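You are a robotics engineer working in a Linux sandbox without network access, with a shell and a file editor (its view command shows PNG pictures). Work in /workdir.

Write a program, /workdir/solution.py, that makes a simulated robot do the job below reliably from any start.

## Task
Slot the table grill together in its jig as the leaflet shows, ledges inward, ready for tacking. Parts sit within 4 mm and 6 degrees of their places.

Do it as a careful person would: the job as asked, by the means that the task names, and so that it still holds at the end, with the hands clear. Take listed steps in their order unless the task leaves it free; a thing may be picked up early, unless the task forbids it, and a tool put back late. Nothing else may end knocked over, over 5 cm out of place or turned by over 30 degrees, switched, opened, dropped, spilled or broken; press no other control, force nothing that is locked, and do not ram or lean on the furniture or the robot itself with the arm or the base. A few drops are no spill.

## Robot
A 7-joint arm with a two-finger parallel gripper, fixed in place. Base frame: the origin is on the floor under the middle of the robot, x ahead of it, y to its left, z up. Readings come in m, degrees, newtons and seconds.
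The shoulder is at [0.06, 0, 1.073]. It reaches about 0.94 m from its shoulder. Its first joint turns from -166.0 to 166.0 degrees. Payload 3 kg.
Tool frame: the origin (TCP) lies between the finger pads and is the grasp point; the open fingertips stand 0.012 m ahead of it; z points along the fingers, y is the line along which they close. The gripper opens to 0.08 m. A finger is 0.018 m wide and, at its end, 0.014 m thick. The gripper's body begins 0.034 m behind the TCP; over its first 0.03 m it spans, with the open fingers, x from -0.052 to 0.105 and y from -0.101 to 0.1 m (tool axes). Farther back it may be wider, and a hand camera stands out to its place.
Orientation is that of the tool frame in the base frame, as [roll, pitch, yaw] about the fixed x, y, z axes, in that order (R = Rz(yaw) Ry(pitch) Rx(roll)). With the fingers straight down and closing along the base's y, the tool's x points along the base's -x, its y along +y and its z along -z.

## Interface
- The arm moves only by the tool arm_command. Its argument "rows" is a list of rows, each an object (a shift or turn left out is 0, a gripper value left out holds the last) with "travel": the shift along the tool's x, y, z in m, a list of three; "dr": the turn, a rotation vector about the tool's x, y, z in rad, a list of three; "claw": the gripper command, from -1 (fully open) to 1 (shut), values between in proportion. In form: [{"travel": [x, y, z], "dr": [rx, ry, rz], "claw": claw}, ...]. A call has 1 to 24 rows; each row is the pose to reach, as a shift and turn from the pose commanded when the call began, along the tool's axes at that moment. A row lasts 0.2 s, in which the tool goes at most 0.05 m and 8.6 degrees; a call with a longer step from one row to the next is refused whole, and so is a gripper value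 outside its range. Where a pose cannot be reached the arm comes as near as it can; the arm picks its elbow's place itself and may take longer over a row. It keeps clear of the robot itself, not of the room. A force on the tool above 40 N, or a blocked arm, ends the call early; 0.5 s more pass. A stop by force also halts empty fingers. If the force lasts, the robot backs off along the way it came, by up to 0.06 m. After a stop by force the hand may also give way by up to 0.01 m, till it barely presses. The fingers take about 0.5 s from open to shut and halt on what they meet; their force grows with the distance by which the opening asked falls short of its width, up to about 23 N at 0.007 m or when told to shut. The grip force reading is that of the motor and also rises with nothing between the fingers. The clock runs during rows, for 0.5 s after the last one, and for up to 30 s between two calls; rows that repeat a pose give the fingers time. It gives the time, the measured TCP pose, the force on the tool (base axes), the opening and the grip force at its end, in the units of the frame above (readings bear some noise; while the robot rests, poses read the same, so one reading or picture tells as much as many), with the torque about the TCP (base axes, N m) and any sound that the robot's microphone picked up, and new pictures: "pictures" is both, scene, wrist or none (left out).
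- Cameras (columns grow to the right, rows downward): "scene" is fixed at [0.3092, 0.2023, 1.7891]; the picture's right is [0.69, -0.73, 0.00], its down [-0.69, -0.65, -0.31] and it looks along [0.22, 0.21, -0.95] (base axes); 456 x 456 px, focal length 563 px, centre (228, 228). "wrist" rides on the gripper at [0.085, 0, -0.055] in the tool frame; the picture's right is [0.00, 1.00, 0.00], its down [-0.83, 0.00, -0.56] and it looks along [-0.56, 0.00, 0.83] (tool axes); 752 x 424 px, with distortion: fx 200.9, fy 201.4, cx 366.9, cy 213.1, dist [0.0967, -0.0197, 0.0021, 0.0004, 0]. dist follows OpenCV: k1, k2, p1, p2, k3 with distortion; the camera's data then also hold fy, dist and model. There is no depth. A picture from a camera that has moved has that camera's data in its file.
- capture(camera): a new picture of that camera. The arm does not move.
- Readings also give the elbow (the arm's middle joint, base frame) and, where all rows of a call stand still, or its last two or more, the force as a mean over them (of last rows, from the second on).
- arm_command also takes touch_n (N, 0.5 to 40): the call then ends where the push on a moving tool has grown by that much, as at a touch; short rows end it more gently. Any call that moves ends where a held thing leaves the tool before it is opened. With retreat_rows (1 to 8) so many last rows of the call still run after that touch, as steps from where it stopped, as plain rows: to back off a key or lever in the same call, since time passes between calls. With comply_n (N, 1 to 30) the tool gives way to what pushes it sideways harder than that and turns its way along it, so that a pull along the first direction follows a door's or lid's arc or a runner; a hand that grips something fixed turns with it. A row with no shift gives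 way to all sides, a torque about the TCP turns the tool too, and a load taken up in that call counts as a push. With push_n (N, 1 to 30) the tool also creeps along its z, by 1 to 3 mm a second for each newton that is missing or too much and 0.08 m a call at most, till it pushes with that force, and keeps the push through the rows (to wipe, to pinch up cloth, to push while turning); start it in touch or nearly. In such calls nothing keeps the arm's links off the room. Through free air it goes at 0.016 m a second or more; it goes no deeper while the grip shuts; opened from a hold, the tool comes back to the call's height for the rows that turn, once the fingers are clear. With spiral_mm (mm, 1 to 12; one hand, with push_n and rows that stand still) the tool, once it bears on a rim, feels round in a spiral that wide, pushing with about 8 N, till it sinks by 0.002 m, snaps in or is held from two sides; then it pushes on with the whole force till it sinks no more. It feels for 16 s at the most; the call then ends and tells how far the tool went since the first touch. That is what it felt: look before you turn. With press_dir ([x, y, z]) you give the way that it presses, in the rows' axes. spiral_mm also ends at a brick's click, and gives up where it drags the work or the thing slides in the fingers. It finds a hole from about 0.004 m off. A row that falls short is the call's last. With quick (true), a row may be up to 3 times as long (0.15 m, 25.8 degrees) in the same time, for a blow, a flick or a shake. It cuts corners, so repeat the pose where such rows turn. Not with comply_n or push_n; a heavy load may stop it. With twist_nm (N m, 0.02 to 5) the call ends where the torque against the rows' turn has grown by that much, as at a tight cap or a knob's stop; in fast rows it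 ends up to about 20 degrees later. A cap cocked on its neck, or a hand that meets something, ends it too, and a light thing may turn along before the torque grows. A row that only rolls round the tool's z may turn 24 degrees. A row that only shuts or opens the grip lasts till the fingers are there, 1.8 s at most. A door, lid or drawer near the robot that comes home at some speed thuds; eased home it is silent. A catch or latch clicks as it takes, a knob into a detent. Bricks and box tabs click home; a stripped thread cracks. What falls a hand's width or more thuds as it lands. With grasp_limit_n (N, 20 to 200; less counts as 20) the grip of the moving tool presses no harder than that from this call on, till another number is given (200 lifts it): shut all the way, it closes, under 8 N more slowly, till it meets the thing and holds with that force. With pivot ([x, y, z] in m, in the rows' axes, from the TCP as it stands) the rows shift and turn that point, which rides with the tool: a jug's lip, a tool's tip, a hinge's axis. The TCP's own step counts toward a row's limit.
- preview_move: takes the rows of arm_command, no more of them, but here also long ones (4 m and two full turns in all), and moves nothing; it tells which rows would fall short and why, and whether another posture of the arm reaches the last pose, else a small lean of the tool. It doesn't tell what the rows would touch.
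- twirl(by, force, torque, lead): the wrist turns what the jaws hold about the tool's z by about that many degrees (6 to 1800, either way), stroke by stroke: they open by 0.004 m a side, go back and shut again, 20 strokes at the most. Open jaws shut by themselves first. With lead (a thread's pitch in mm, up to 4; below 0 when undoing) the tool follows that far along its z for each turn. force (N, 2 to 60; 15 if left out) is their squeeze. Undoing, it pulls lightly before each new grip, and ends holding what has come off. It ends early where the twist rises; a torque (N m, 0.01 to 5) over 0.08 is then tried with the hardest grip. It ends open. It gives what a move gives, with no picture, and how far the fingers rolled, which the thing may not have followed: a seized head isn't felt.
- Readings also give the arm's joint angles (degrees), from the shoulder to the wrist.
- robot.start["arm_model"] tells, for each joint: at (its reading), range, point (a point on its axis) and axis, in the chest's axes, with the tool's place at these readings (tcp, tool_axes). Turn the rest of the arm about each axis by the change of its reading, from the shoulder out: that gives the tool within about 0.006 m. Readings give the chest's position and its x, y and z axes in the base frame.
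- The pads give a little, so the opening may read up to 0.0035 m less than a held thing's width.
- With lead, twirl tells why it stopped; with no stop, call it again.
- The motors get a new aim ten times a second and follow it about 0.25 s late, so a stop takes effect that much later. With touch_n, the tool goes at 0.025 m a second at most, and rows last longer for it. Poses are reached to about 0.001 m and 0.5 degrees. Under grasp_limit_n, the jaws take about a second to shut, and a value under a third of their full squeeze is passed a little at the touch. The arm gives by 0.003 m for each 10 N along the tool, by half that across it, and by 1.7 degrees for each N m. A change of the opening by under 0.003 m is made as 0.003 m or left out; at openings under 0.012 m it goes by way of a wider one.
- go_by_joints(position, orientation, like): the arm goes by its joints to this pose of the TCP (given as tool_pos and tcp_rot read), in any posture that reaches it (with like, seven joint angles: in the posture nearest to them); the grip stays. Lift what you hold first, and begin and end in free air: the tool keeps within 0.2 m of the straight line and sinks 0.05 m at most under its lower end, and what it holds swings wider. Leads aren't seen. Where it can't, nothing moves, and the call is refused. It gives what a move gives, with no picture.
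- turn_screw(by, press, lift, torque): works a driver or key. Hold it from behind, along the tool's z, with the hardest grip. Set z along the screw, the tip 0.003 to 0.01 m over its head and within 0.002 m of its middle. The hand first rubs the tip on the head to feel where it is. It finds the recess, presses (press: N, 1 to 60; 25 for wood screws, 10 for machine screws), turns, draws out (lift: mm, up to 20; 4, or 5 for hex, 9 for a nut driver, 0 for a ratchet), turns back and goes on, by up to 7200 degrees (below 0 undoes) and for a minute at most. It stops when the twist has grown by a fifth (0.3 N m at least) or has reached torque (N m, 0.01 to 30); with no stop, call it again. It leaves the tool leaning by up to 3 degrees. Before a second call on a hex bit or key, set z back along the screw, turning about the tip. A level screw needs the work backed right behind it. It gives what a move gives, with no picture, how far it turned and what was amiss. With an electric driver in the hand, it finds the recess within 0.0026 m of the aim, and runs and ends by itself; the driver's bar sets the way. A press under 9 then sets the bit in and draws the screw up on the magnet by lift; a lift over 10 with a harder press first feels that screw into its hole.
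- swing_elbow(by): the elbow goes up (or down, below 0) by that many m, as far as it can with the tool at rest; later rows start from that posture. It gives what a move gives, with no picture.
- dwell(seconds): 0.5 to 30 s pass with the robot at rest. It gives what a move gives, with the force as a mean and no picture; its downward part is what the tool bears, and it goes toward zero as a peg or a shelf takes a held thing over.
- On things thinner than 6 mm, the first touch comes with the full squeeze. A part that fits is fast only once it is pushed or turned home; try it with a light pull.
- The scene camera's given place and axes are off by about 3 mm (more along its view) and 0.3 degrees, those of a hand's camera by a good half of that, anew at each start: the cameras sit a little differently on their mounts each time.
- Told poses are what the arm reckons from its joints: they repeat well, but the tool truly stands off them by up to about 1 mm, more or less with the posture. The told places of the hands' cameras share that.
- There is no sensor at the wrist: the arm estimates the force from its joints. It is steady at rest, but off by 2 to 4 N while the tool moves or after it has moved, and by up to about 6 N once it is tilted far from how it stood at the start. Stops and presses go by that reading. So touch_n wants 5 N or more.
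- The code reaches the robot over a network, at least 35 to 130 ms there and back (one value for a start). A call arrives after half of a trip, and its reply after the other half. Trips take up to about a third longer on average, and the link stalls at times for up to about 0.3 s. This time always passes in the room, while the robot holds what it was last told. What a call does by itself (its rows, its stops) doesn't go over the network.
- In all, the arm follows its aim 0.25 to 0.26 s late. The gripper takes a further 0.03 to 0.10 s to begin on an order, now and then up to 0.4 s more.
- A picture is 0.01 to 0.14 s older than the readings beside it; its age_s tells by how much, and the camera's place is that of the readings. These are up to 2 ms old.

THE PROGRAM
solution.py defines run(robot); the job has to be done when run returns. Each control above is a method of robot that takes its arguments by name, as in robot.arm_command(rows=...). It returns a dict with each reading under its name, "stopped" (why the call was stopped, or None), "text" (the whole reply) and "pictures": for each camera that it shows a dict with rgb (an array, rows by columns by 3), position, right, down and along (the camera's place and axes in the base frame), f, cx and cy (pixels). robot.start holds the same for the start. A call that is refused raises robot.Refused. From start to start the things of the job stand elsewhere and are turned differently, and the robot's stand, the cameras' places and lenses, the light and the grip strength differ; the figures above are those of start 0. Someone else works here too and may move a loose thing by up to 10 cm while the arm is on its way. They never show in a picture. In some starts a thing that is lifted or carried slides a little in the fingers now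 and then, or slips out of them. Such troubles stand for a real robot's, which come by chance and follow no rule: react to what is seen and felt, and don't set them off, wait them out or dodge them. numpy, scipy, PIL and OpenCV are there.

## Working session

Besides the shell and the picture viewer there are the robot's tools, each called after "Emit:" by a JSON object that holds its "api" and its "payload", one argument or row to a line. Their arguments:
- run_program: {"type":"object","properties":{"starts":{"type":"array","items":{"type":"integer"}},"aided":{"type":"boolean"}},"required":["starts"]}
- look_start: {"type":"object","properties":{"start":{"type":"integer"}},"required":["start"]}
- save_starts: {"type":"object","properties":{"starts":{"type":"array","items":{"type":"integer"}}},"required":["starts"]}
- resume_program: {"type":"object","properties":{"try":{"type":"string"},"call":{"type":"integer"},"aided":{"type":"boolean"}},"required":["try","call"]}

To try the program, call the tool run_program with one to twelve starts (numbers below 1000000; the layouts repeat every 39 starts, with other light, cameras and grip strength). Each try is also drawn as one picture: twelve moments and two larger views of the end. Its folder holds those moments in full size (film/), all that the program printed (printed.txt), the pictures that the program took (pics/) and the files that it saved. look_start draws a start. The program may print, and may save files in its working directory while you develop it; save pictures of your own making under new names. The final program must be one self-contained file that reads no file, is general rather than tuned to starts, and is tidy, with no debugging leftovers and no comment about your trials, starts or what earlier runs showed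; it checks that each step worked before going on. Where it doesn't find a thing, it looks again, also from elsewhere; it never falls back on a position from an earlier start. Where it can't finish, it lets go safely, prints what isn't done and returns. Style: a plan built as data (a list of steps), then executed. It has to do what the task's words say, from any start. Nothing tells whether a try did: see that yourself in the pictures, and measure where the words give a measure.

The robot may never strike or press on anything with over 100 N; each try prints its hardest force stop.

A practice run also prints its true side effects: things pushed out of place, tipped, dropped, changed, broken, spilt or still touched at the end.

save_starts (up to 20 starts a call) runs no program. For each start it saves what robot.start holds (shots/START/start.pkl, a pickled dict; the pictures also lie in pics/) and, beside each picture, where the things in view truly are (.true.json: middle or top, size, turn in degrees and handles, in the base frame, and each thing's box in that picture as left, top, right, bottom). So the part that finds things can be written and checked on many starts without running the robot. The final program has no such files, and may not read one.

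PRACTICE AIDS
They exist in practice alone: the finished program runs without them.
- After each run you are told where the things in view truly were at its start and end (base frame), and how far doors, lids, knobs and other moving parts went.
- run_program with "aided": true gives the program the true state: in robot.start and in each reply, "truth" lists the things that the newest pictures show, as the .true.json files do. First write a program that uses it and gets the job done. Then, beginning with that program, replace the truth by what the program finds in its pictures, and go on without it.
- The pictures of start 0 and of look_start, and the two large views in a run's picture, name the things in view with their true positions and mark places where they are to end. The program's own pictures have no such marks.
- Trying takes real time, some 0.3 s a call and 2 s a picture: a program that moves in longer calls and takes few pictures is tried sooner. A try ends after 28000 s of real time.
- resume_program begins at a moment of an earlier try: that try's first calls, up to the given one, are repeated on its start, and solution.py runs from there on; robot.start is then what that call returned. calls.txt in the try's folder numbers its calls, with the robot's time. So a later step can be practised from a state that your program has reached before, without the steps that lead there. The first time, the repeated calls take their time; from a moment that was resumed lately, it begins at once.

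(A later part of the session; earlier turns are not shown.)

```bash
cd /workdir; ls; wc -l src/*; cat src/60_job.py
```

```text
__pycache__
dev
pics
runs
shots
solution.py
src
src_v1
src_v2
start0
v
   285 src/10_geometry.py
   226 src/20_views.py
   381 src/30_find.py
   206 src/35_volume.py
   166 src/40_arm.py
   267 src/50_grasps.py
   673 src/60_job.py
  2204 total
# ---------------------------------------------------------------- the job

CLEAR_HEIGHT = 135
JIG_VIEWS = [(0, 0, 200), (-90, 28, 170), (-90, 0, 150), (0, 0, 150), (90, 0, 150), (90, 28, 170), (180, 0, 150)]
BENCH_VIEWS = [(60, 60), (60, -130), (30, -290), (-30, -420), (-140, -330), (-150, -90), (-150, 160), (-10, 260)]
FRONT_VIEWS = [(-110, 60), (-110, -200)]
JIG_AREA = np.array([[(-92, -100, 0), (92, 100, 200)]])
BENCH_AREA = (-10, -90), (290, 460)


def dipped(T, shift, height, tilt=0):
    """The pose T moved to the left, with its left end so much higher and its right end higher still by tilt."""
    return pose(T[:3, 3] + (0, shift, height + tilt / 2), roll=-np.degrees(tilt / 160)) @ placed((0, 0, 0), T[:3, :3])


def tried_before(T, poses):
    """The cost of a tool pose that is much like some that came to nothing."""
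    return sum(6 * (norm(miss[:3]) < 25 and norm(miss[3:]) < 60) + 2 * (norm(miss) < 10)
               for miss in (offset(T, other) for other in poses))


def on_jig(part):
    return box_distance(part.cloud, JIG_AREA) < 0


class Job:
    def __init__(self, robot, places):
        self.arm, self.places = Arm(robot), places
        self.fixtures, self.loose, self.fitted = [Thing(JIG, np.eye(4))], [], {}
        self.views, self.bench = [], None
        self.clutter = self.first_clutter = np.zeros((0, 3))
        self.held = self.grasp = None
        self.lost, self.failed_grasps, self.pushes = [], [], []
        self.measured = self.surveyed = self.cleared = self.checked = False

    # -------- what stands where

    @property
    def things(self):
        return [*self.fixtures, *self.fitted.values(), *self.loose]

    def room(self, *without):
        return Room([thing for thing in self.things if thing not in without], self.clutter)

    def parts(self, shape):
        return [part for part in self.loose if part.shape is shape]

    def racks(self, shape):
        return [thing for thing in self.fixtures if thing.shape is shape]

    def wanted(self, shape):
        return sum(place.shape is shape and place not in self.fitted for place in self.places)

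    def spot_jig(self):
        """Look for the jig with both cameras, turning the arm aside between looks."""
        arm = self.arm
        for bearing in (None, 70, -30, 20, -80, 120):
            if bearing is not None:
                arm.move(pose(SHOULDER * (1, 1, 0), bearing) @ hand((400, 0, BENCH_HEIGHT + 350)))
            for look in (arm.overview, arm.look):
                guess = guess_jig(look())
                if guess is not None:
                    return guess
        raise Trouble('the jig was not found')

    def measure_jig(self):
        """Set the bench frame on the jig and calibrate the hand camera by it."""
        arm = self.arm
        arm.frame = np.eye(4)
        arm.frame = self.spot_jig()
        arm.move(hand((-60, 0, 300)), gap=80)
        views = []
        for yaw, pitch, height in JIG_VIEWS:
            if arm.reaches(hand((0, 0, height), yaw, pitch)):
                arm.move(hand((0, 0, height), yaw, pitch))
                views.append(arm.look())
        steps = lattice(span(16, 2), span(16, 2), rz=span(6, 1.5))
        jig, mount = calibrate(views, search(views, Thing(JIG, np.eye(4)), steps)[0].pose)
        if jig.score < 0.35:
            raise Trouble('the jig could not be measured')
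        arm.frame, arm.mount = arm.frame @ jig.pose, mount
        for view in views:
            view.camera, view.tool = inv(jig.pose) @ view.camera, inv(jig.pose) @ view.tool
        self.views, self.measured = views, True

    def look_down(self, spots, height=190, yaw=0):
        """Pictures from over these spots, or from as near to them as the arm can come."""
        views, room = [], self.room()
        for spot in spots:
            outward = unit(np.subtract(spot, self.arm.shoulder[:2]))
            poses = (hand((*(spot - back * outward), height), yaw, pitch)
                     for back in (0, 30, -30, 60, -60, 90, 120) for pitch in (10, 0, -10))
            T = next((T for T in poses if self.can_look_from(T, room)), None)
            if T is not None:
                self.travel(T, 80)
                views.append(self.arm.look())
        return views

    def can_look_from(self, T, room):
        on_bench = self.bench is None or depth_in(self.bench, T[:2, 3]) > -10
        return on_bench and self.arm.reaches(T) and room.for_hand(T) > 12

    def survey(self):
        """Look the whole bench over, most closely where a part was lost, and note what stands on it."""
        self.check_grill()
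        spots = BENCH_VIEWS + ([] if self.views else [(-40, 60), (-40, -80)])
        ring = [part.at[:2] + way for part in self.lost for way in ((-60, 0), (10, 75), (80, 0), (10, -75))]
        views = self.views + self.look_down(ring, 165) + self.look_down(spots) + self.look_down(FRONT_VIEWS, yaw=135)
        self.views = []
        self.take_stock(views)
        self.surveyed = True

    def take_stock(self, views):
        before, self.loose = self.loose, []
        if not self.racks(PLATE_RACK):
            self.fixtures += Map(views, *BENCH_AREA).find(PLATE_RACK)[:1]
        for shapes in (PLATES, (ROD, HANDLE, CHARCOAL)):
            bench = Map(views, *BENCH_AREA, self.things)
            for shape in filter(self.wanted, shapes):
                self.loose += apart(bench.find(shape), self.things)[:self.wanted(shape)]
        if not self.racks(ROD_RACK):
            self.fixtures += bench.find(ROD_RACK)[:1]
        self.bench = bench.bench()
        for shape in KINDS:
            self.seek_strays(views, shape, [part for part in before if part.shape is shape])
        self.lost = [part for part in self.lost if len(self.parts(part.shape)) < self.wanted(part.shape)]
        self.clutter = Map(views, *BENCH_AREA, self.things, ()).clutter(self.bench, ALL_LEVELS)
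        if not len(self.first_clutter):
            self.first_clutter = self.clutter

    def seek_strays(self, views, shape, before):
        """Search in all poses for the parts of a shape that were lost, or that are no longer as they were."""
        def among(part, parts):
            return any(norm(part.at - other.at) < 8 for other in parts)

        hints = [part for part in self.lost + before if part.shape is shape and not among(part, self.parts(shape))]
        hints += [part for part in self.lost if part.shape is shape and part not in hints]
        found = [part for part in self.parts(shape) if hints and not among(part, before)]
        self.loose = [part for part in self.loose if part not in found]
        count = self.wanted(shape) - len(self.parts(shape))
        for area in [(part.at[:2], (200, 200)) for part in hints[:2]] + [BENCH_AREA]:
            if count > (len(found) if area is BENCH_AREA else 0):
                found += strays(views, shape, *area, self.things, self.first_clutter, self.bench)
                found = apart(found, self.things)
        self.loose += found[:count]

    def viewpoint(self, thing, aside, room, height=CLEAR_HEIGHT + 10):
        """A tool pose from which the camera sees the whole thing, so far aside of its long axis."""
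        outward = unit((thing.middle - self.arm.shoulder) * (1, 1, 0))
        along, now = heading(thing.pose[:3, 0]), lean_and_yaw(self.arm.aim)[1]
        spot = apply(pose(thing.middle * (1, 1, 0), along), (0, aside, 0))
        options = []
        for yaw, back, pitch, rise in itertools.product((along, along + 180, 0, 180), (0, 40, 80, 120, -50, -100),
                                                        (0, -15, 20), (0, 45)):
            T = hand(spot - back * outward + (0, 0, height + rise), yaw, pitch)
            seen = apply(inv(T @ MOUNT), thing.cloud[::40])
            down = seen[:, 1] / seen[:, 2]
            turn = abs(lean_and_yaw(self.arm.frame @ T)[1] - now)
            cost = abs(back) / 40 + abs(pitch) / 15 + rise / 30 + turn / 200 + 6 * np.mean((down < -0.95) | (down > 0.3))
            options.append((cost, T))
        for _, T in sorted(options, key=lambda option: option[0]):
            if self.can_look_from(T, room):
                return T
        raise Trouble('there is no place to look from')

    def look_at(self, thing, asides=(55, -55), **options):
        room, views = self.room(), []
        for aside in asides:
            self.travel(self.viewpoint(thing, aside, room, **options), 80)
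            views.append(self.arm.look())
        return views

    def locate(self, part):
        """Look at a loose part from close by and put its pose right."""
        for _ in range(3):
            views = self.look_at(part, height=max(CLEAR_HEIGHT + 10, part.cloud[:, 2].max() + 55))
            others = [thing for thing in self.things if thing is not part]
            near = Map(views, part.at[:2], (190, 190),
                       [thing for thing in others if thing not in self.loose or thing.shape in PLATES])
            found = apart(near.find(part.shape), others)
            if not (upright(part) and any(norm(new.at - part.at) < 8 for new in found)):
                found = apart([*found, settle_anyhow(views, part, others)], others)
            if not any(new.score > SURE_SCORE or upright(new) and norm(new.at - part.at) < 8 for new in found):
                found += strays(views, part.shape, part.middle[:2], (160, 160), others, self.first_clutter, self.bench)
                found = apart(found, others)
            if not found:
                break
            new = max(found, key=lambda thing: min(thing.score, SURE_SCORE) - norm(thing.middle - part.middle) / 500)
            if part.shape is HANDLE:
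                new = right_way_up(views, new, others)
            moved, part.pose = norm(new.middle - part.middle), new.pose
            if moved < 30:
                fresh = Map(views, part.at[:2], (110, 110), self.things, ()).clutter(self.bench, LOW_LEVELS)
                kept = (abs(self.clutter[:, :2] - part.at[:2]) > 108).any(1) | (self.clutter[:, 2] > 25)
                self.clutter = np.vstack([self.clutter[kept], fresh])
                return
        self.surveyed = False
        raise Trouble(f'the {KINDS[part.shape].name} is not where it was')

    def inspect(self, place, views):
        """Fit a part at its place; it counts as fitted only if it is seen to sit there."""
        self.fitted.pop(place, None)
        others = self.things
        if place.shape is ROD:
            seen = trace_rod(views, place.pose, [thing for thing in others if thing.shape in (ROD, HANDLE)], 0)
        else:
            steps = lattice(span(6, 1.5), span(4.5, 1.5), span(4, 2), rx=span(3, 1.5) if place.shape is END else (0,))
            seen = best_fit(views, [place] + search(views, place, steps, others), (3, 3, 3, 3, 2, 2), others)
        miss = offset(place.pose, seen.pose)
        if seen.score > (0.5 if place.shape is ROD else 0.2) and norm(miss[:3]) < 3.2 and norm(miss[3:]) < 5:
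            self.fitted[place] = seen
        return seen

    # -------- moving about

    def raised(self, T, height):
        """The pose T at this height, moved away from the robot where the arm cannot fold so far."""
        T = shifted(T, z=height - T[2, 3])
        outward = unit((T[:3, 3] - self.arm.shoulder)[:2])
        while self.arm.stretch(T) < NEAREST:
            T = shifted(T, *4 * outward)
        return T

    def route(self, stops, room):
        """A path by way of these poses that passes over all things: low with a part in hand, else high."""
        arm, boxes = self.arm, [*HAND_BOXES, FINGER_BOX]
        if self.held:
            boxes.append(np.array([self.held.cloud.min(0), self.held.cloud.max(0)]))
        poses = stops[:1] + [T for A, B in zip(stops, stops[1:]) for T in arm.path(A, B, 32)]
        margin = 38 if self.held and self.grasp.askew else 13
        needs = np.array([max(room.headroom(T, boxes, margin), T[2, 3], 0 if self.held else CLEAR_HEIGHT) for T in poses])
        needs = np.minimum(np.maximum.accumulate(needs), np.maximum.accumulate(needs[::-1])[::-1])
        apart = abs(np.arange(len(needs)) - np.arange(len(needs))[:, None])
        poses = [self.raised(T, z) for T, z in zip(poses, (needs - 30 * np.maximum(apart - 1, 0)).max(1))]
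        corners = [stops[0], self.raised(stops[0], min(stops[0][2, 3] + 25, poses[0][2, 3])), *poses, stops[-1]]
        return [T for i, (A, B) in enumerate(zip(corners, corners[1:])) if norm(offset(A, B)) > 0.5
                for T in arm.path(A, B, 48 if 1 < i <= len(poses) else 30 if i else 13)] or stops[-1:]

    def travel(self, T, gap=None):
        """Go to T over the top of everything, and by way of the front where something tall is in the way."""
        arm, room = self.arm, self.room()
        if not self.held and arm.tool[2, 3] < CLEAR_HEIGHT - 10:
            arm.move(self.raised(arm.commanded, CLEAR_HEIGHT))
        if not self.held:
            arm.raise_elbow()
        ends = [arm.commanded, T]
        turned = shifted(T, *0.6 * (ends[0] - T)[:3, 3])
        for radius in (None, 520, 400):
            front = [shifted(P, *unit((P[:3, 3] - arm.shoulder)[:2]) * radius + (arm.shoulder - P[:3, 3])[:2])
                     for P in ends if radius]
            path = self.route([ends[0], *(front or [turned][:bool(self.held and arm.reaches(turned))]), T], room)
            if all(room.for_hand(P) > min(6, room.for_hand(ends[0]), room.for_hand(T)) - 1 for P in path):
                break
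        arm.go(path, gap)

    def tool_for(self, T):
        """The tool pose that brings the held part to the pose T."""
        return T @ inv(self.held.pose)

    def fit_cost(self, room, T, opening):
        """How tight it is for the hand to put a part down or pick it up at the tool pose T."""
        cost = room.tightness(T, opening)
        possible = (cost < np.inf and all(self.arm.reaches(shifted(T, z=z)) for z in (0, 40))
                    and room.for_points(self.arm.forearm(T), 99) > FOREARM_RADIUS)
        beyond = max(0, -depth_in(self.bench, (T[:3, 3] - 150 * T[:3, 2])[:2]))
        return cost + beyond / 15 if possible else np.inf

    def best_turn(self, room, target, grasp, relative):
        """Of the poses that the target stands for, the one easiest for a part so held, and its cost."""
        if abs(relative[1, 1]) < 0.9:
            return None, np.inf
        poses = [target.pose @ pose(yaw=turn) for turn in KINDS[target.shape].turns]
        costs = [self.fit_cost(room, T @ inv(relative), grasp.width + 4)
                 + abs(heading((T @ inv(relative) @ DOWN)[:3, 0])) / 360 for T in poses]
        return poses[np.argmin(costs)], min(costs)

    def plan_grasp(self, part, room, target=None, limit=np.inf, stride=1):
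        """The best grasp of a part and its cost; one that cannot take it straight to the target costs more."""
< truncated lines 299-405 >
....6 * np.sign(left - right)
            self.feel_to(dipped(T, across, 24, drop), trim, 2)
            self.lower(dipped(T, across, 24), trim)
        self.feel_to(dipped(T, 0, 22), trim, 2)
        self.fitted.update({place: place for place in self.fitted if place.shape is END})
        return trim

    def dip_charcoal_plate(self, T):
        """Bring the charcoal plate in past the rim one end after the other, for the grill may lean a little."""
        trim = self.line_up(dipped(T, -4, 65, 26))
        self.lower(dipped(T, -4, 48, 26), trim)
        self.feel_to(dipped(T, 2.5, 46, 26), trim, 2)
        self.lower(dipped(T, 2.5, 27, 26), trim)
        self.feel_to(dipped(T, 0, 24), trim)
        return trim

    def release(self):
        arm = self.arm
        arm.holding, self.held = 0, None
        arm.grip(max(14, self.grasp.width + 6))
        arm.move(shifted(arm.commanded, *35 * way_up(arm.commanded)), step=10)

    def put(self, target, entry, lead_in=None):
        """Put the held part at the target; tells whether it could be taken there as it is held."""
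        for tries_left in (2, 1, 0):
            T = self.hover(target, entry)
            if T is None:
                return False
            try:
                self.lower(T, lead_in(T) if lead_in else self.line_up(shifted(T, z=entry + 5)), 2)
                break
            except Trouble:
                if not (tries_left and self.arm.holding):
                    raise
        self.release()
        return True

    def notches(self, room):
        """The free places for a rod in its rack, the handiest first."""
        notches = [rack.pose @ pose((0, y, 20)) for rack in self.racks(ROD_RACK) for y in span(80, 40)]
        for T, x in itertools.product(sorted(notches, key=lambda T: abs(norm(T[:2, 3]) - 250)), (0, 13, -13)):
            if room.for_part(Thing(ROD, shifted(T, z=10) @ pose((x, 0, 0)))) > 4.5:
                yield Thing(ROD, T @ pose((x, 0, 0)))

    def best_slit(self, room):
        """The pose in a free slit of the rack that is easiest for the held plate, or None."""
        plates = [Thing(self.held.shape, T @ pose(yaw=turn))
                  for rack in self.racks(PLATE_RACK) for T in slits(rack) for turn in (0, 180)]
        options = [self.best_turn(room, plate, self.grasp, self.held.pose) for plate in plates
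                   if room.for_part(Thing(plate.shape, shifted(plate.pose, z=30))) > 6]
        T, cost = min(options, key=lambda option: option[1], default=(None, np.inf))
        return T if cost < np.inf else None

    def shelves(self, shape, rest, room):
        """Frames in which a plate lies safely on the top edges of two others."""
        stands = [thing for thing in self.things if thing.shape in PLATES and upright(thing)]
        for a, b in itertools.combinations(stands, 2):
            tops = np.vstack([a.cloud, b.cloud])
            tops = tops[tops[:, 2] > tops[:, 2].max() - 2.5]
            middle = pose(np.r_[(a.at + b.at)[:2] / 2, tops[:, 2].max() - SHELF_HEIGHT], heading(a.pose[:3, 0]))
            for yaw, x, y in itertools.product(range(0, 360, 90), (0, 12, -12), span(56, 4)) if a.shape is b.shape else ():
                F = middle @ pose(yaw=yaw) @ pose((x, y, 0))
                plate = Thing(shape, F @ rest.pose)
                under = tops[cKDTree(plate.cloud[:, :2]).query(tops[:, :2])[0] < 1.8]
                if (len(under) > 9 and depth_in(footprint(under), plate.middle[:2]) > 10
                        and room.for_part(Thing(shape, shifted(plate.pose, z=9))) > 6):
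                    yield F

    def spots(self, shape, rest, room):
        """Frames in which a part may take this rest on the free bench, the roomy and handy ones first."""
        places = sorted(lattice(range(-220, 120, 20), range(-340, 320, 20))[:, :3], key=lambda at: norm(at + (160, 0, 0)))
        for margin in (20, 8):
            spots = (Thing(shape, pose(at, yaw) @ rest.pose) for at in places
                     for yaw in range(0, 180 if shape is ROD else 360, 90))
            free = (spot.pose @ inv(rest.pose) for spot in spots
                    if depth_in(self.bench, spot.cloud[::9, :2]).min() > margin + 5 and room.for_part(spot) > margin
                    and not on_jig(spot))
            yield from itertools.islice(free, 60)

    def set_down(self, T, part, above, past):
        """Lower the held part from above T till it touches, and leave it to settle as this part."""
        self.travel(self.tool_for(shifted(T, z=above + KINDS[part.shape].slide)))
        self.feel_to(shifted(T, z=-past), self.arm.trim(self.arm.commanded))
        self.loose.append(part)
        self.release()

    def lay_aside(self):
        """Put the held part down where it is easy to take up again, as nearly the right way up as the grasp allows."""
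        shape, room = self.held.shape, self.room()
        kind, opening = KINDS[shape], self.grasp.width + 6
        for rod in self.notches(room) if shape is ROD else ():
            if self.put(rod, 8):
                return self.loose.append(rod)
        if shape in PLATES and (T := self.best_slit(room)) is not None:
            return self.set_down(T, Thing(shape, T), 35, 15)
        later = self.room(*filter(upright, self.parts(shape))) if shape in PLATES else self.later_room()
        for rest in kind.rests:
            T, best = kind.letting_go(rest, self.held.pose, opening), None
            least, spots = 24 + REGRASP * rest.regrasps, self.spots
            if shape in PLATES:
                least, spots = least - REGRASP, self.shelves if rest.regrasps == 1 else self.spots
            for F in spots(shape, rest, room) if T is not None and (rest.regrasps or shape not in PLATES) else ():
                cost = self.fit_cost(room, self.tool_for(shifted(F @ T, z=5)), opening) / 2
                cost += self.plan_grasp(Thing(shape, F @ rest.pose), later, limit=least - cost)[1] if cost < least else 0
                if cost < least - 0.5:
                    best, least = F, cost
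            if best is not None:
                return self.set_down(best @ T, Thing(shape, best @ rest.pose), 12, 3)
        raise Trouble(f'there is no place to lay the {kind.name} aside')

    def later_room(self, *without):
        """The room as it will be when the grill stands in the jig."""
        things = [thing for thing in self.things if thing.shape not in PLATES and thing not in without]
        return Room(things + [place for place in self.places if place.shape in (*PLATES, ROD)], self.clutter)

    def plan_push(self, part, room, limit):
        """The cheapest way to move a part to where it is easier to grasp: a tool pose, a shift, and whether to press."""
        best, turns = None, [heading(part.pose[:3, 0]) + turn for turn in range(0, 360, 90)]
        for turn in turns + list(range(0, 0 if part.shape is ROD else 360, 45)):
            way = pose(yaw=turn)[:3, 0]
            holds = sorted(pushes(part, way), key=lambda hold: hold[0])
            for length in (30, 50, 80, 120, 170):
                goal, stroke = Thing(part.shape, shifted(part.pose, *length * way)), min(length, 60) * way
                if not room.lets_slide(part, length * way) or depth_in(self.bench, goal.cloud[:, :2]).min() < 5:
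                    break
                effort = 3 + length / 50
                grasp, grasping = self.plan_grasp(goal, room, None, min(limit - effort, 3 * REGRASP), 3)
                for cost, T, pressing in holds if grasp else ():
                    cost += effort + grasping + tried_before(T, self.pushes)
                    if cost < limit:
                        cost += max(self.fit_cost(room, shifted(T, *k * stroke), 0) for k in np.linspace(0, 1.1, 5)) / 2
                    if cost < limit:
                        best, limit = (T, stroke, pressing), cost
        return best

    def push(self, part, T, shift, pressing):
        """Move a part along with the shut fingers, from behind or by pressing on it."""
        arm = self.arm
        self.pushes.append(T)
        self.reach_in(T, 0, 22, 2 * pressing)
        start, slack = arm.tool, BACKLASH * unit(shift) * (not pressing)
        if pressing:
            arm.follow(arm.path(arm.commanded, shifted(arm.commanded, *shift), 6), push_n=8)
            arm.aim = arm.told
        else:
            arm.feel(shifted(arm.commanded, *shift + slack), 5, 10)
        part.pose = shifted(part.pose, *((arm.tool - start)[:3, 3] - slack) * (1, 1, 0))
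        arm.move(shifted(arm.commanded, *(0, 0, 30) - slack), step=10)

    def take(self, part, target=None):
        """Look at a part and grasp it, after pushing it out of a tight place if need be."""
        for pushes_left in range(5, -1, -1):
            self.locate(part)
            room = self.room(part)
            cost = self.plan_grasp(part, room)[1]
            racked = part.shape in PLATES and upright(part)
            plan = pushes_left and cost > 7 and not racked and part.middle[2] < 70 and self.plan_push(part, room, cost)
            if not plan:
                break
            self.push(part, *plan)
        grasp = self.plan_grasp(part, room, target)[0]
        if grasp is None:
            self.surveyed = False
            raise Trouble(f'there is no room to grasp the {KINDS[part.shape].name}')
        self.pick(part, grasp)

    # -------- the steps

    def in_the_way(self, part):
        """Whether a part lies on the jig, or could hardly be grasped once the grill stands there."""
        if on_jig(part) or part.shape in PLATES:
            return on_jig(part)
        later = self.plan_grasp(part, self.later_room(part), limit=16)[1]
        return later >= 16 or later > 6 and self.plan_grasp(part, self.room(part), limit=later - 3)[0] is not None

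    def clear_jig(self):
        for part in sorted(self.loose, key=lambda part: -part.at[2]):
            if self.in_the_way(part):
                self.take(part)
                self.lay_aside()
        self.cleared = True

    def fit(self, place):
        """Take a part, set it in its place and see that it sits there."""
        shape, kind = place.shape, KINDS[place.shape]
        if not self.parts(shape):
            self.surveyed = False
            raise Trouble(f'no {kind.name} was found')
        on_top = sorted(filter(on_jig, self.loose), key=lambda part: -part.cloud[:, 2].mean())
        first = on_top + [part for part in self.parts(shape) if shape is not ROD and not upright(part) and part.cloud[:, 2].min() < 50]
        part = first[0] if first else min(self.parts(shape), key=lambda part: norm(part.at[:2]) / 500
                                          + self.plan_grasp(part, self.room(part), place, 20)[1])
        if part.shape is shape and norm(part.at - place.at) < 5 and self.check(place, part):
            return
        self.take(part, place if part.shape is shape else None)
        lead_in = {SIDE: self.mesh_side_plate, CHARCOAL: self.dip_charcoal_plate}.get(shape)
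        if part.shape is shape and len(on_top) < 2 and not self.grasp.askew and self.put(place, kind.entry, lead_in):
            self.check(place)
        else:
            self.lay_aside()

    def check(self, place, part=None):
        """Look whether a part sits in its place; if not, it is noted as loose."""
        self.loose = [other for other in self.loose if other is not part]
        inward, views = -np.sign(place.at[:2] @ place.pose[:2, 1] + 1e-6), []
        for asides in ([0], [25, -25]) if place.shape is ROD else ([45 * inward], [15 * inward, -30 * inward]):
            self.fitted[place] = place
            views += self.look_at(place, asides, height=170)
            seen = self.inspect(place, views)
            if place in self.fitted:
                return True
        self.loose.append(part or seen)
        return False

    def check_grill(self):
        """See that the parts that merely rest on the grill have kept their places."""
        places = [place for place in self.fitted if place.shape in (ROD, HANDLE)]
        views = self.look_at(Thing(CHARCOAL, pose((0, 0, 109))), (30, -30), height=175) if places else []
        for place in places:
            self.inspect(place, views)
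            if place not in self.fitted:
                self.check(place)
        self.checked = True

    def note(self, trouble):
        """After a part has left the fingers or the hand has met something, nothing is known for sure."""
        if self.held and not self.arm.holding:
            self.lost.append(Thing(self.held.shape, self.arm.tool @ self.held.pose))
            self.held = None
        if isinstance(trouble, (Slipped, Bumped)):
            self.surveyed = False

    def withdraw(self):
        """Set down what is still in the hand, and lift the hand clear."""
        arm = self.arm
        if self.held:
            arm.feel(shifted(arm.commanded, z=-(arm.tool @ self.held.pose)[2, 3]), 5)
            self.release()
        if self.measured:
            arm.move(self.raised(arm.commanded, max(arm.commanded[2, 3], 200)))


PLACES = [
    ('the right end plate', Thing(END, pose((0, -80, 8)))),
    ('the left end plate', Thing(END, pose((0, 80, 8), 180))),
    ('the far side plate', Thing(SIDE, pose((60, 0, 48), 90))),
    ('the near side plate', Thing(SIDE, pose((-60, 0, 48), 90))),
    ('the charcoal plate', Thing(CHARCOAL, pose((0, 0, 53), 90))),
    *((f'rod {i + 1}', Thing(ROD, pose((0, y, 109)))) for i, y in enumerate(span(56, 28))),
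    ('the right handle', Thing(HANDLE, pose((0, -80, 89), -90))),
    ('the left handle', Thing(HANDLE, pose((0, 80, 89), 90))),
]


@dataclass(eq=False)
class Step:
    """Something to do whenever its goal does not hold, so many times at the most."""
    name: str
    action: Callable
    goal: Callable
    tries: int


def fitting(name, place):
    return Step(f'fit {name}', lambda job: job.fit(place), lambda job: place in job.fitted, 14)


PLAN = [
    Step('find the jig', Job.measure_jig, lambda job: job.measured, 4),
    Step('empty the hand', Job.lay_aside, lambda job: not job.held, 8),
    Step('look the bench over', Job.survey, lambda job: job.surveyed, 24),
    Step('clear the jig', Job.clear_jig, lambda job: job.cleared, 9),
    *(fitting(name, place) for name, place in PLACES),
    Step('check the grill', Job.check_grill, lambda job: job.checked, 6),
]


def run(robot):
    job, tried = Job(robot, [place for _, place in PLACES]), Counter()
    while (left := [step for step in PLAN if not step.goal(job)]) and tried[left[0]] < left[0].tries:
        tried[left[0]] += 1
        try:
            left[0].action(job)
        except Trouble as trouble:
            print(f'{left[0].name}: {trouble}')
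            job.note(trouble)
    with suppress(Trouble):
        job.withdraw()
    print('Not done: ' + ', '.join(step.name for step in left) if left else 'The grill is slotted together.')
```

```bash
cd /workdir; sed -n 295,410p src/60_job.py
```

```text
        arm, above = self.arm, shifted(T, *height * way_up(T))
        self.travel(above, gap)
        trim = arm.trim(above)
        stages = [(3, 5), (-deeper, 1)] if deeper else [(0, 5)]
        if any(arm.feel(shifted(T, *trim + (0, 0, z)), step, 6) for z, step in stages) and arm.tool[2, 3] > T[2, 3] + 2.5:
            raise Trouble('the fingers met something on their way down')
        pressed = (arm.tool - arm.commanded)[2, 3] + trim[2]
        if deeper and pressed > 0.4:
            arm.move(shifted(arm.commanded, z=pressed + 0.5))

    def pick(self, part, grasp):
        """Close the fingers on a part; one that they take askew is swung up about its far edge."""
        arm, kind = self.arm, KINDS[part.shape]
        self.failed_grasps.append(part.pose @ grasp.pose)
        self.reach_in(part.pose @ grasp.pose, grasp.opening, kind.slide + 22, 2.5 * grasp.shallow)
        held = Thing(part.shape, grasp.closed(inv(arm.tool) @ part.pose))
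        if grasp.askew:
            far = 2 * part.shape.middle - grasp.site[:3, 3]
            swing = apply(part.pose, far) - apply(arm.tool @ held.pose, far)
            path = [arm.commanded] * 2 + arm.path(arm.commanded, shifted(arm.commanded, *swing[:2], max(swing[2], 0) + 4), 4)
            gaps = grasp.opening - 12 - 7 * np.maximum(np.arange(len(path)) - 2, 0)
            arm.follow(path, gaps * (gaps > 12))
        arm.grip(0)
        if not max(grasp.width / 2, grasp.width - 4) < arm.gap < grasp.width + 2.2:
            arm.grip(min(max(grasp.opening, arm.gap + 6), 80))
            raise Trouble(f'the fingers missed the {kind.name}')
        self.failed_grasps.pop()
        self.loose.remove(part)
        arm.holding, self.held, self.grasp, self.checked = grasp.width, held, grasp, False

    def read_grip(self):
        """See how the held part sits between the pads, for it may have slid."""
        view, shape = self.arm.look(), self.held.shape
        seen, pads = Thing(shape, view.tool @ self.held.pose), inv(self.held.pose)[:3, 3]
        slides = np.arange(-KINDS[shape].slide, 2, 0.5)
        if shape is ROD:
            slide = rod_slide(view, seen.pose)
            seen.pose = centre_rod([view], seen.pose @ pose((slide * (abs(slide) > 9), 0, 0)))
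        elif shape in PLATES:
            step = search_edge_on(view, seen, lattice(span(8, 0.5), z=slides, ry=span(12, 0.5)), pads)
            if abs(step).max() > 2.2:
                seen.pose = seen.pose @ pose(pads) @ nudge(step) @ pose(-pads)
        else:
            guesses = search([view], seen, lattice(span(6, 1), z=slides[::2], ry=span(18, 1.5)), keep=3, pivot=pads)
            seen = best_fit([view], [seen, *guesses], (2, 0.4, 2, 0.5, 2, 0.5))
        self.held = Thing(shape, inv(view.tool) @ seen.pose, seen.score)

    def hover(self, target, entry):
        """Bring the held part over a target and read the grip; gives the pose to lower it to, or None."""
        room = self.room()
        T, cost = self.best_turn(room, target, self.grasp, self.held.pose)
        if cost < np.inf:
            self.travel(self.tool_for(shifted(T, z=entry + 5 + KINDS[target.shape].slide)))
            before = self.held
            self.read_grip()
            unsure = target.shape is ROD and norm(self.held.at - before.at) > 9
            if not unsure and self.fit_cost(room, self.tool_for(T), self.grasp.width + 4) < np.inf:
                return T
        return None

    def feel_to(self, T, trim, step=3):
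        """Move the held part to T as far as it goes; gives the height by which it stays above."""
        self.arm.feel(shifted(self.tool_for(T), *trim), step)
        return (self.arm.tool @ self.held.pose)[2, 3] - T[2, 3]

    def line_up(self, T):
        self.arm.move(self.tool_for(T), step=12)
        return self.arm.trim(self.tool_for(T), self.held.at)

    def lower(self, T, trim, past=0):
        """Lower the held part to T, trying a little to each side where it catches."""
        for dx, dy in ((0, 0), (0, 1), (0, -1), (1, 0), (-1, 0), (1, 1), (-1, -1), (1, -1), (-1, 1)):
            aside = trim + 1.4 * T[:3, :2] @ (dx, dy) * (1, 1, 0)
            if dx or dy:
                self.arm.move(shifted(self.arm.commanded, z=3))
                self.arm.move(shifted(self.tool_for(T), *aside[:2], (self.arm.commanded - self.tool_for(T))[2, 3]))
            if self.feel_to(shifted(T, z=-past), aside) - past < (4.5 if self.held.shape is ROD else 2):
                return
        raise Trouble(f'the {KINDS[self.held.shape].name} would not go down')

    def mesh_side_plate(self, T):
        """Start a side plate's slots on the end plates, which may lean: one first, then drawn over to the other."""
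        left, right = (apply(seen.pose, (0, 0, 70))[1] - place.at[1] for place, seen in
                       sorted(self.fitted.items(), key=lambda item: -item[0].at[1]) if place.shape is END)
        drop = 9 if abs(left - right) > 2 else 0
        if not drop:
            left = right = (left + right) / 2
        trim = self.line_up(dipped(T, left, 70, drop))
        self.lower(dipped(T, left, 24, drop), trim)
        if drop:
            across = right + 0.6 * np.sign(left - right)
            self.feel_to(dipped(T, across, 24, drop), trim, 2)
            self.lower(dipped(T, across, 24), trim)
        self.feel_to(dipped(T, 0, 22), trim, 2)
        self.fitted.update({place: place for place in self.fitted if place.shape is END})
        return trim

    def dip_charcoal_plate(self, T):
        """Bring the charcoal plate in past the rim one end after the other, for the grill may lean a little."""
        trim = self.line_up(dipped(T, -4, 65, 26))
        self.lower(dipped(T, -4, 48, 26), trim)
        self.feel_to(dipped(T, 2.5, 46, 26), trim, 2)
        self.lower(dipped(T, 2.5, 27, 26), trim)
        self.feel_to(dipped(T, 0, 24), trim)
        return trim

    def release(self):
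        arm = self.arm
        arm.holding, self.held = 0, None
        arm.grip(max(14, self.grasp.width + 6))
        arm.move(shifted(arm.commanded, *35 * way_up(arm.commanded)), step=10)

    def put(self, target, entry, lead_in=None):
        """Put the held part at the target; tells whether it could be taken there as it is held."""
        for tries_left in (2, 1, 0):
            T = self.hover(target, entry)
```

```bash
cd /workdir; cat src/50_grasps.py
```

```text
# ---------------------------------------------------------------- grasps and the room for them

FINGERTIP = 12.3
LOW_THINGS, TALL_THINGS = 29, 170
MOST_LEAN, MOST_TORQUE = 56, 130
AWKWARD, REGRASP = 6, 20
BACKLASH = 5
FINGER_BOX = np.array([(-11, -67, -34), (11, 67, FINGERTIP)])
HAND_BOXES = np.array([
    [(-21, -102, -75), (21, 102, -34)], [(-28, -102, -125), (28, 102, -75)],
    [(-55, -18, -82), (0, 18, -44)], [(72, -14, -84), (109, 14, -49)], [(0, -6, -102), (85, 6, -70)],
    [(-46, -92, -165), (46, 46, -110)], [(-60, -60, -300), (60, 60, -165)]], float)


def finger_boxes(opening):
    half = opening / 2
    return np.array([[(-9, -half - 14.5, -8), (9, half + 14.5, FINGERTIP)],
                     [(-10, -half - 20, -15), (10, half + 20, -8)],
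                     [(-11, -half - 27, -34), (11, half + 27, -15)]])


def box_distance(points, boxes):
    return min(np.maximum(low - points, points - high).max(1).min(initial=99) for low, high in boxes)


def lowest(T, boxes):
    return (np.minimum(boxes[:, 0] * T[2, :3], boxes[:, 1] * T[2, :3]).sum(1) + T[2, 3]).min()


def way_up(T):
    """The steepest direction in which the fingers can leave what is between them."""
    return unit((0, 0, 1) - T[2, 1] * T[:3, 1])


@dataclass(eq=False)
class Grasp:
    """A tool pose in a part's frame. The pads close on a width along the site's y, at first askew to it."""
    pose: np.ndarray
    site: np.ndarray
    width: float
    opening: float
    cost: float
    shallow: bool = False
    askew: float = 0

    def closed(self, relative):
        """The part's pose in the tool frame once the pads have closed flat on it."""
        site = relative @ self.site
        x, y = unit(site[:3, 0] * (1, 0, 1)), np.array([0, np.sign(site[1, 1]), 0])
        axes = np.c_[x, y, np.cross(x, y)]
        return placed(-axes @ (inv(site)[:3, 3] * (1, 0, 1)), axes) @ inv(self.site)

    @cached_property
    def grip(self):
        return self.closed(inv(self.pose))


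def grasps(site, width, openings, shifts=(0,), pitches=(0,), rolls=(0,), depths=(None,), extra=0):
    """Grasps down along a site's z; a depth is how far the lowest finger corner goes past the site."""
    for opening, shift, pitch, roll, depth, yaw in itertools.product(openings, shifts, pitches, rolls, depths, (0, 180)):
        cost = (shift / 30) ** 2 + (pitch / 12) ** 2 + (roll / 4) ** 2 + (openings[0] - opening) / 6 + yaw / 1800
        back, past = 0, FINGERTIP
        if depth is not None:
            past = depth - 9 * abs(np.sin(np.radians(pitch))) - (opening / 2 + 14.5) * abs(np.sin(np.radians(roll)))
            back = FINGERTIP - past / np.cos(np.radians(pitch))
            bite = FINGERTIP - back + 9 * abs(np.tan(np.radians(pitch))) - width / 2 * abs(np.sin(np.radians(roll)))
            cost += (depths[0] - depth) / 6 + max(0, 3.5 - bite) * 2 if bite > 1.2 else np.inf
        if cost < np.inf:
            yield Grasp(site @ hand((shift, 0, 0), yaw, pitch, roll) @ pose((0, 0, -back)), site, width, opening,
                        cost + extra, past < 5)


def pinches(site, most=50, aside=0):
    """Grasps of a sheet's edge, out of which the site's z points; askew, they turn the sheet as they close."""
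    for bite, pitch, askew, yaw in itertools.product((20, 13, 8), span(30, 15), (*span(50, 10), 35, -35, 45, -45), (0, 180)):
        turn = np.radians(abs(askew))
        opening = max(16, bite * np.tan(turn) + 4 / np.cos(turn) + 4)
        edge = (0, np.sign(askew) * (4 - opening / 2) * min(abs(askew) / 30, 1), FINGERTIP - bite)
        slipping = (askew / 40) ** 4 * (2 + (20 - bite) ** 2 / 15 + abs(aside) / 20)
        if abs(askew) <= most:
            yield Grasp(site @ hand((0, 0, 0), yaw, pitch, askew) @ inv(pose(edge)), site, 3, opening,
                        AWKWARD + (20 - bite) / 4 + (pitch / 20) ** 2 + slipping, askew=abs(askew))


def plate_grasps(site, edges, across):
    """The usual grasp, pinches at edges (x, z, turn), and grasps from edge to edge (x, low z, high z)."""
    yield from grasps(site, 3, (16, 12))
    for (x, z, turn), side in itertools.product(edges, (1, -1)):
        yield from pinches(pose((side * x, 0, z), pitch=side * turn), 30 if turn else 50, x) if x or side > 0 else ()
    for (x, low, high), roll in itertools.product(across, (90, -90)):
        site, width = pose((x, 0, (low + high) / 2), roll=roll) @ pose((0, 0, 1.5)), high - low
        yield from grasps(site, width, (80, width + 8), (0,), span(30, 10), (0,), (7.5, 4.4, 2), AWKWARD + abs(x) / 14)
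        for lean in (5, -5, 10, -10):
            yield from grasps(site, width, (80,), (0,), span(20, 10), (lean,), 1.6 * abs(lean) + np.array([6, 4, 2]),
                              AWKWARD + abs(x) / 14 - lean ** 2 / 25)


def charcoal_grasps():
    yield from grasps(pose((0, 0, 30)), 4, (22, 14), span(12, 12), span(30, 10), span(20, 4))
    for turn, half in ((0, 56.3), (90, 76.3), (180, 56.3), (270, 76.3)):
        yield from pinches(pose((0, 0, 1.5), turn, roll=90) @ pose((0, 0, half)))


def handle_grasps():
    """By the bars from either side, by the roller's ends, and across the roller."""
    for roll in (0, 180):
        yield from grasps(pose((19.5, 0, 12), roll=roll) @ pose((0, 0, 2.5)), 25, (40, 32), (0,), span(20, 10), span(8, 4))
    for turn in range(0, 360, 10):
        yield from grasps(pose((44, 0, 11), pitch=turn), 70, (80,), depths=(12, 8, 4), extra=AWKWARD)
    for y, closing, turn in itertools.product((-24, 0, 24), (0, 90), range(0, 360, 15)):
        site = pose((44, y, 11), pitch=closing) @ pose(yaw=90, pitch=turn)
        yield from grasps(site, 22, (32,), depths=(12, 8), extra=AWKWARD + 2)


@dataclass(eq=False)
class Rest:
    """A way to lie: the pose, the regrasps still needed from it, and from how far off a part topples into it."""
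    pose: np.ndarray
    regrasps: int
    slack: float


@dataclass(eq=False)
class Kind:
    """What the hand needs to know of a part: entry is the height over its place at which it meets its guides."""
    name: str
    shape: Shape
    weight: float
    entry: float
    slide: float
    turns: tuple
    rests: list
    grasps: list

    def __post_init__(self):
        self.grasps = list(self.grasps)
        self.costs = np.array([grasp.cost for grasp in self.grasps])
        self.poses = np.array([grasp.pose for grasp in self.grasps])

    def ranked(self, T):
        """The grasps of a part at the pose T with their costs, the best first, as far as they come from above."""
        lean = np.degrees(np.arccos(np.clip(-self.poses[:, :3, 2] @ T[2, :3], -1, 1)))
        torque = self.weight * np.cross(self.shape.middle - self.poses[:, :3, 3], T[2, :3])
        torque = abs(np.sum(torque * self.poses[:, :3, 1], 1))
        costs = self.costs + (np.maximum(lean - 25, 0) / 12) ** 2 + np.maximum(torque - 70, 0) / 15
        return ((costs[i], self.grasps[i]) for i in np.argsort(costs) if lean[i] < MOST_LEAN and torque[i] < MOST_TORQUE)

    def letting_go(self, rest, grip, opening):
        """The pose from which a part so held settles into this rest, with the hand clear of the bench; or None."""
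        lean, resting = np.degrees(lean_and_yaw(rest.pose @ inv(grip))[0]), apply(rest.pose, self.shape.cloud)
        for less in np.arange(0, rest.slack + 1, 5):
            P = nudge(np.r_[0, 0, 0, -less * unit(lean)]) @ rest.pose
            points = apply(P, self.shape.cloud)
            foot = points[:, 2] < points[:, 2].min() + 1
            P = shifted(P, *(resting - points)[foot, :2].mean(0), resting[:, 2].min() - points[:, 2].min())
            T = P @ inv(grip)
            fall = max(0, 0.5 - lowest(T, finger_boxes(opening)), 4 - lowest(T, HAND_BOXES))
            torque = self.weight * np.cross(apply(grip, self.shape.middle), T[2, :3])[1]
            if norm(lean) - less < MOST_LEAN - 4 and fall < 6 and abs(torque) < MOST_TORQUE:
                return shifted(P, z=fall)
        return None

    @cache
    def regrasps(self, grasp):
        """How many more grasps it takes after this one; infinite where the hand runs into the part itself."""
        points = apply(grasp.grip, self.shape.cloud)
        beside = points[abs(points[:, 1]) > grasp.width / 2 + 1]
        if (box_distance(beside, finger_boxes(grasp.opening)) < 0.5
                or box_distance(np.vstack([points, apply(inv(grasp.pose), self.shape.cloud)]), HAND_BOXES) < 1.5):
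            return np.inf
        return next((rest.regrasps for rest in self.rests
                     if self.letting_go(rest, grasp.grip, grasp.width + 5) is not None), np.inf)


SHELF_HEIGHT = 70


def plate_rests(middle):
    """Upright in the rack, level on the top edges of two others, or flat on the bench."""
    level = [pose((0, -middle, 1.5), yaw, roll=roll) for yaw, roll in ((0, -90), (180, 90))]
    return [Rest(pose((0, 0, RACK_FLOOR)), 0, 0), *(Rest(shifted(T, z=SHELF_HEIGHT), 1, 0) for T in level),
            *(Rest(T, 2, 65) for T in level)]


KINDS = {kind.shape: kind for kind in (
    Kind('end plate', END, 2.5, 14, 32, (0,), plate_rests(56), plate_grasps(
        pose((0, 0, 84)), [(0, 95, 0), (36, 105, 0), (78, 55, 90), (0, 28, 180), (58, 0, 180)], [(0, 28, 95)])),
    Kind('side plate', SIDE, 2.5, 65, 32, (0, 180), plate_rests(31), plate_grasps(
        pose((0, 0, 44)), [(14, 65, 0), (42, 65, 0), (100, 33, 90), (0, 0, 180), (40, 0, 180)],
        [(x, 0, 65) for x in span(42, 14)[::2]])),
    Kind('charcoal plate', CHARCOAL, 2.5, 60, 10, (0, 180), [Rest(np.eye(4), 0, 60)], charcoal_grasps()),
    Kind('rod', ROD, 0.9, 10, 8, (0, 180), [Rest(pose((0, 0, 5)), 0, 20)],
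         grasps(np.eye(4), 9.2, (22, 16), (*span(72, 12), 66, -66), span(40, 10), span(6, 3), (11, 7, 4.4, 2.8))),
    Kind('handle', HANDLE, 0.8, 24, 10, (0,),
         [Rest(np.eye(4), 0, 30), Rest(pose((0, 0, 6), pitch=-90), 1, 15), Rest(pose((0, 0, 24), roll=180), 2, 30)],
         handle_grasps()))}


def pushes(part, way):
    """Poses of the shut fingers to move a part this way from: (cost, pose, whether they press on its top)."""
    cloud, middle = part.cloud, part.middle
    ahead, aside = (cloud - middle) @ way, (cloud - middle) @ np.cross((0, 0, 1), way)
    rear = cloud[np.argmin(np.where(abs(aside) < 7, ahead + abs(aside), np.inf))]
    tops = [max(np.flatnonzero(norm((cloud - cloud[i])[:, :2], axis=1) < 17), key=lambda k: cloud[k, 2])
            for i in thinned(cloud * (1, 1, 0), 30)]
    rolls = part.shape is ROD and abs(part.pose[:3, 0] @ way) < 0.9
    for turn, pitch in itertools.product(range(0, 360, 90), span(30, 10)):
        T = hand((0, 0, 0), heading(way) + turn, pitch) @ pose((0, 0, -FINGERTIP))
        tip = apply(T, lattice((-9, 9), (-14.5, 14.5), (FINGERTIP - 8, FINGERTIP))[:, :3])
        if part.shape in (ROD, HANDLE):
            at = (rear - ((tip @ way).max() + BACKLASH) * way) * (1, 1, 0)
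            yield abs(pitch) / 10, shifted(T, *at[:2], max(cloud[:, 2].min(), 0) + 1.5 - tip[:, 2].min()), False
        for k in tops if not (rolls or part.shape is ROD and pitch) else ():
            cost = 1 + abs(pitch) / 10 + abs(aside[k]) / 15 + max(0, -ahead[k]) / 40
            yield cost, shifted(T, *cloud[k] - (0, 0, tip[:, 2].min())), True


class Room:
    """The free space among things and clutter."""

    def __init__(self, things, clutter):
        self.points = np.vstack([clutter, *(thing.cloud for thing in things)])
        high = self.points[self.points[:, 2] > 10]
        self.high = high[np.unique(np.round(high / 5), axis=0, return_index=True)[1]]
        self.tree = cKDTree(self.points)

    def for_fingers(self, T, opening):
        """The clearance of the fingers, in which that under their tips counts fivefold."""
        boxes = finger_boxes(opening)
        near = apply(inv(T), self.points[self.tree.query_ball_point(T[:3, 3], opening / 2 + 48)])
        return min(box_distance(near * (1, 1, 5), boxes * (1, 1, 5)), 5 * lowest(T, boxes))

    def for_hand(self, T):
        near = (self.high - T[:3, 3]) @ T[:3, :3]
        near = near[(near[:, 2] < -10) & (abs(near[:, 0] - 25) < 110) & (abs(near[:, 1]) < 125)]
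        return min(box_distance(near, HAND_BOXES), lowest(T, HAND_BOXES), 22)

    def for_points(self, points, most=40):
        return self.tree.query(points, distance_upper_bound=most)[0].min()

    def for_part(self, thing):
        return self.for_points(thing.cloud[::3])

    def lets_slide(self, thing, shift):
        """Whether a thing can slide by this shift without running into anything."""
        cloud = thing.cloud
        level = self.points[(self.points[:, 2] > cloud[:, 2].min() + 3.5) & (self.points[:, 2] < cloud[:, 2].max() + 9), :2]
        swept = level[depth_in(footprint(np.vstack([cloud, cloud + shift])), level) > 2]
        return (depth_in(footprint(cloud), swept) > -1).all()

    def headroom(self, T, boxes, margin):
        """The height at which the tool lifts these boxes over all things here but the very tall."""
        upright = pose(T[:3, 3], heading(T[:3, 1]))
        corners = apply(inv(upright) @ T, [list(itertools.product(*box.T)) for box in boxes])
        low, high = corners.min(1), corners.max(1)
        points = self.high[(self.high[:, 2] > LOW_THINGS) & (self.high[:, 2] < TALL_THINGS)]
        flat = apply(inv(upright), points)[:, None, :2]
        under = ((flat > low[:, :2] - margin) & (flat < high[:, :2] + margin)).all(2)
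        return (np.max(under * points[:, 2:], 0, initial=LOW_THINGS) - low[:, 2]).max() + margin

    def tightness(self, T, opening):
        """A cost that grows as the hand's clearances shrink; infinite where it does not fit."""
        fingers = self.for_fingers(T, opening)
        body = self.for_hand(T) if fingers > 0.8 else 0
        return max(0, 5 - fingers) + max(0, 12 - body) / 2 if body > 1.5 else np.inf
```

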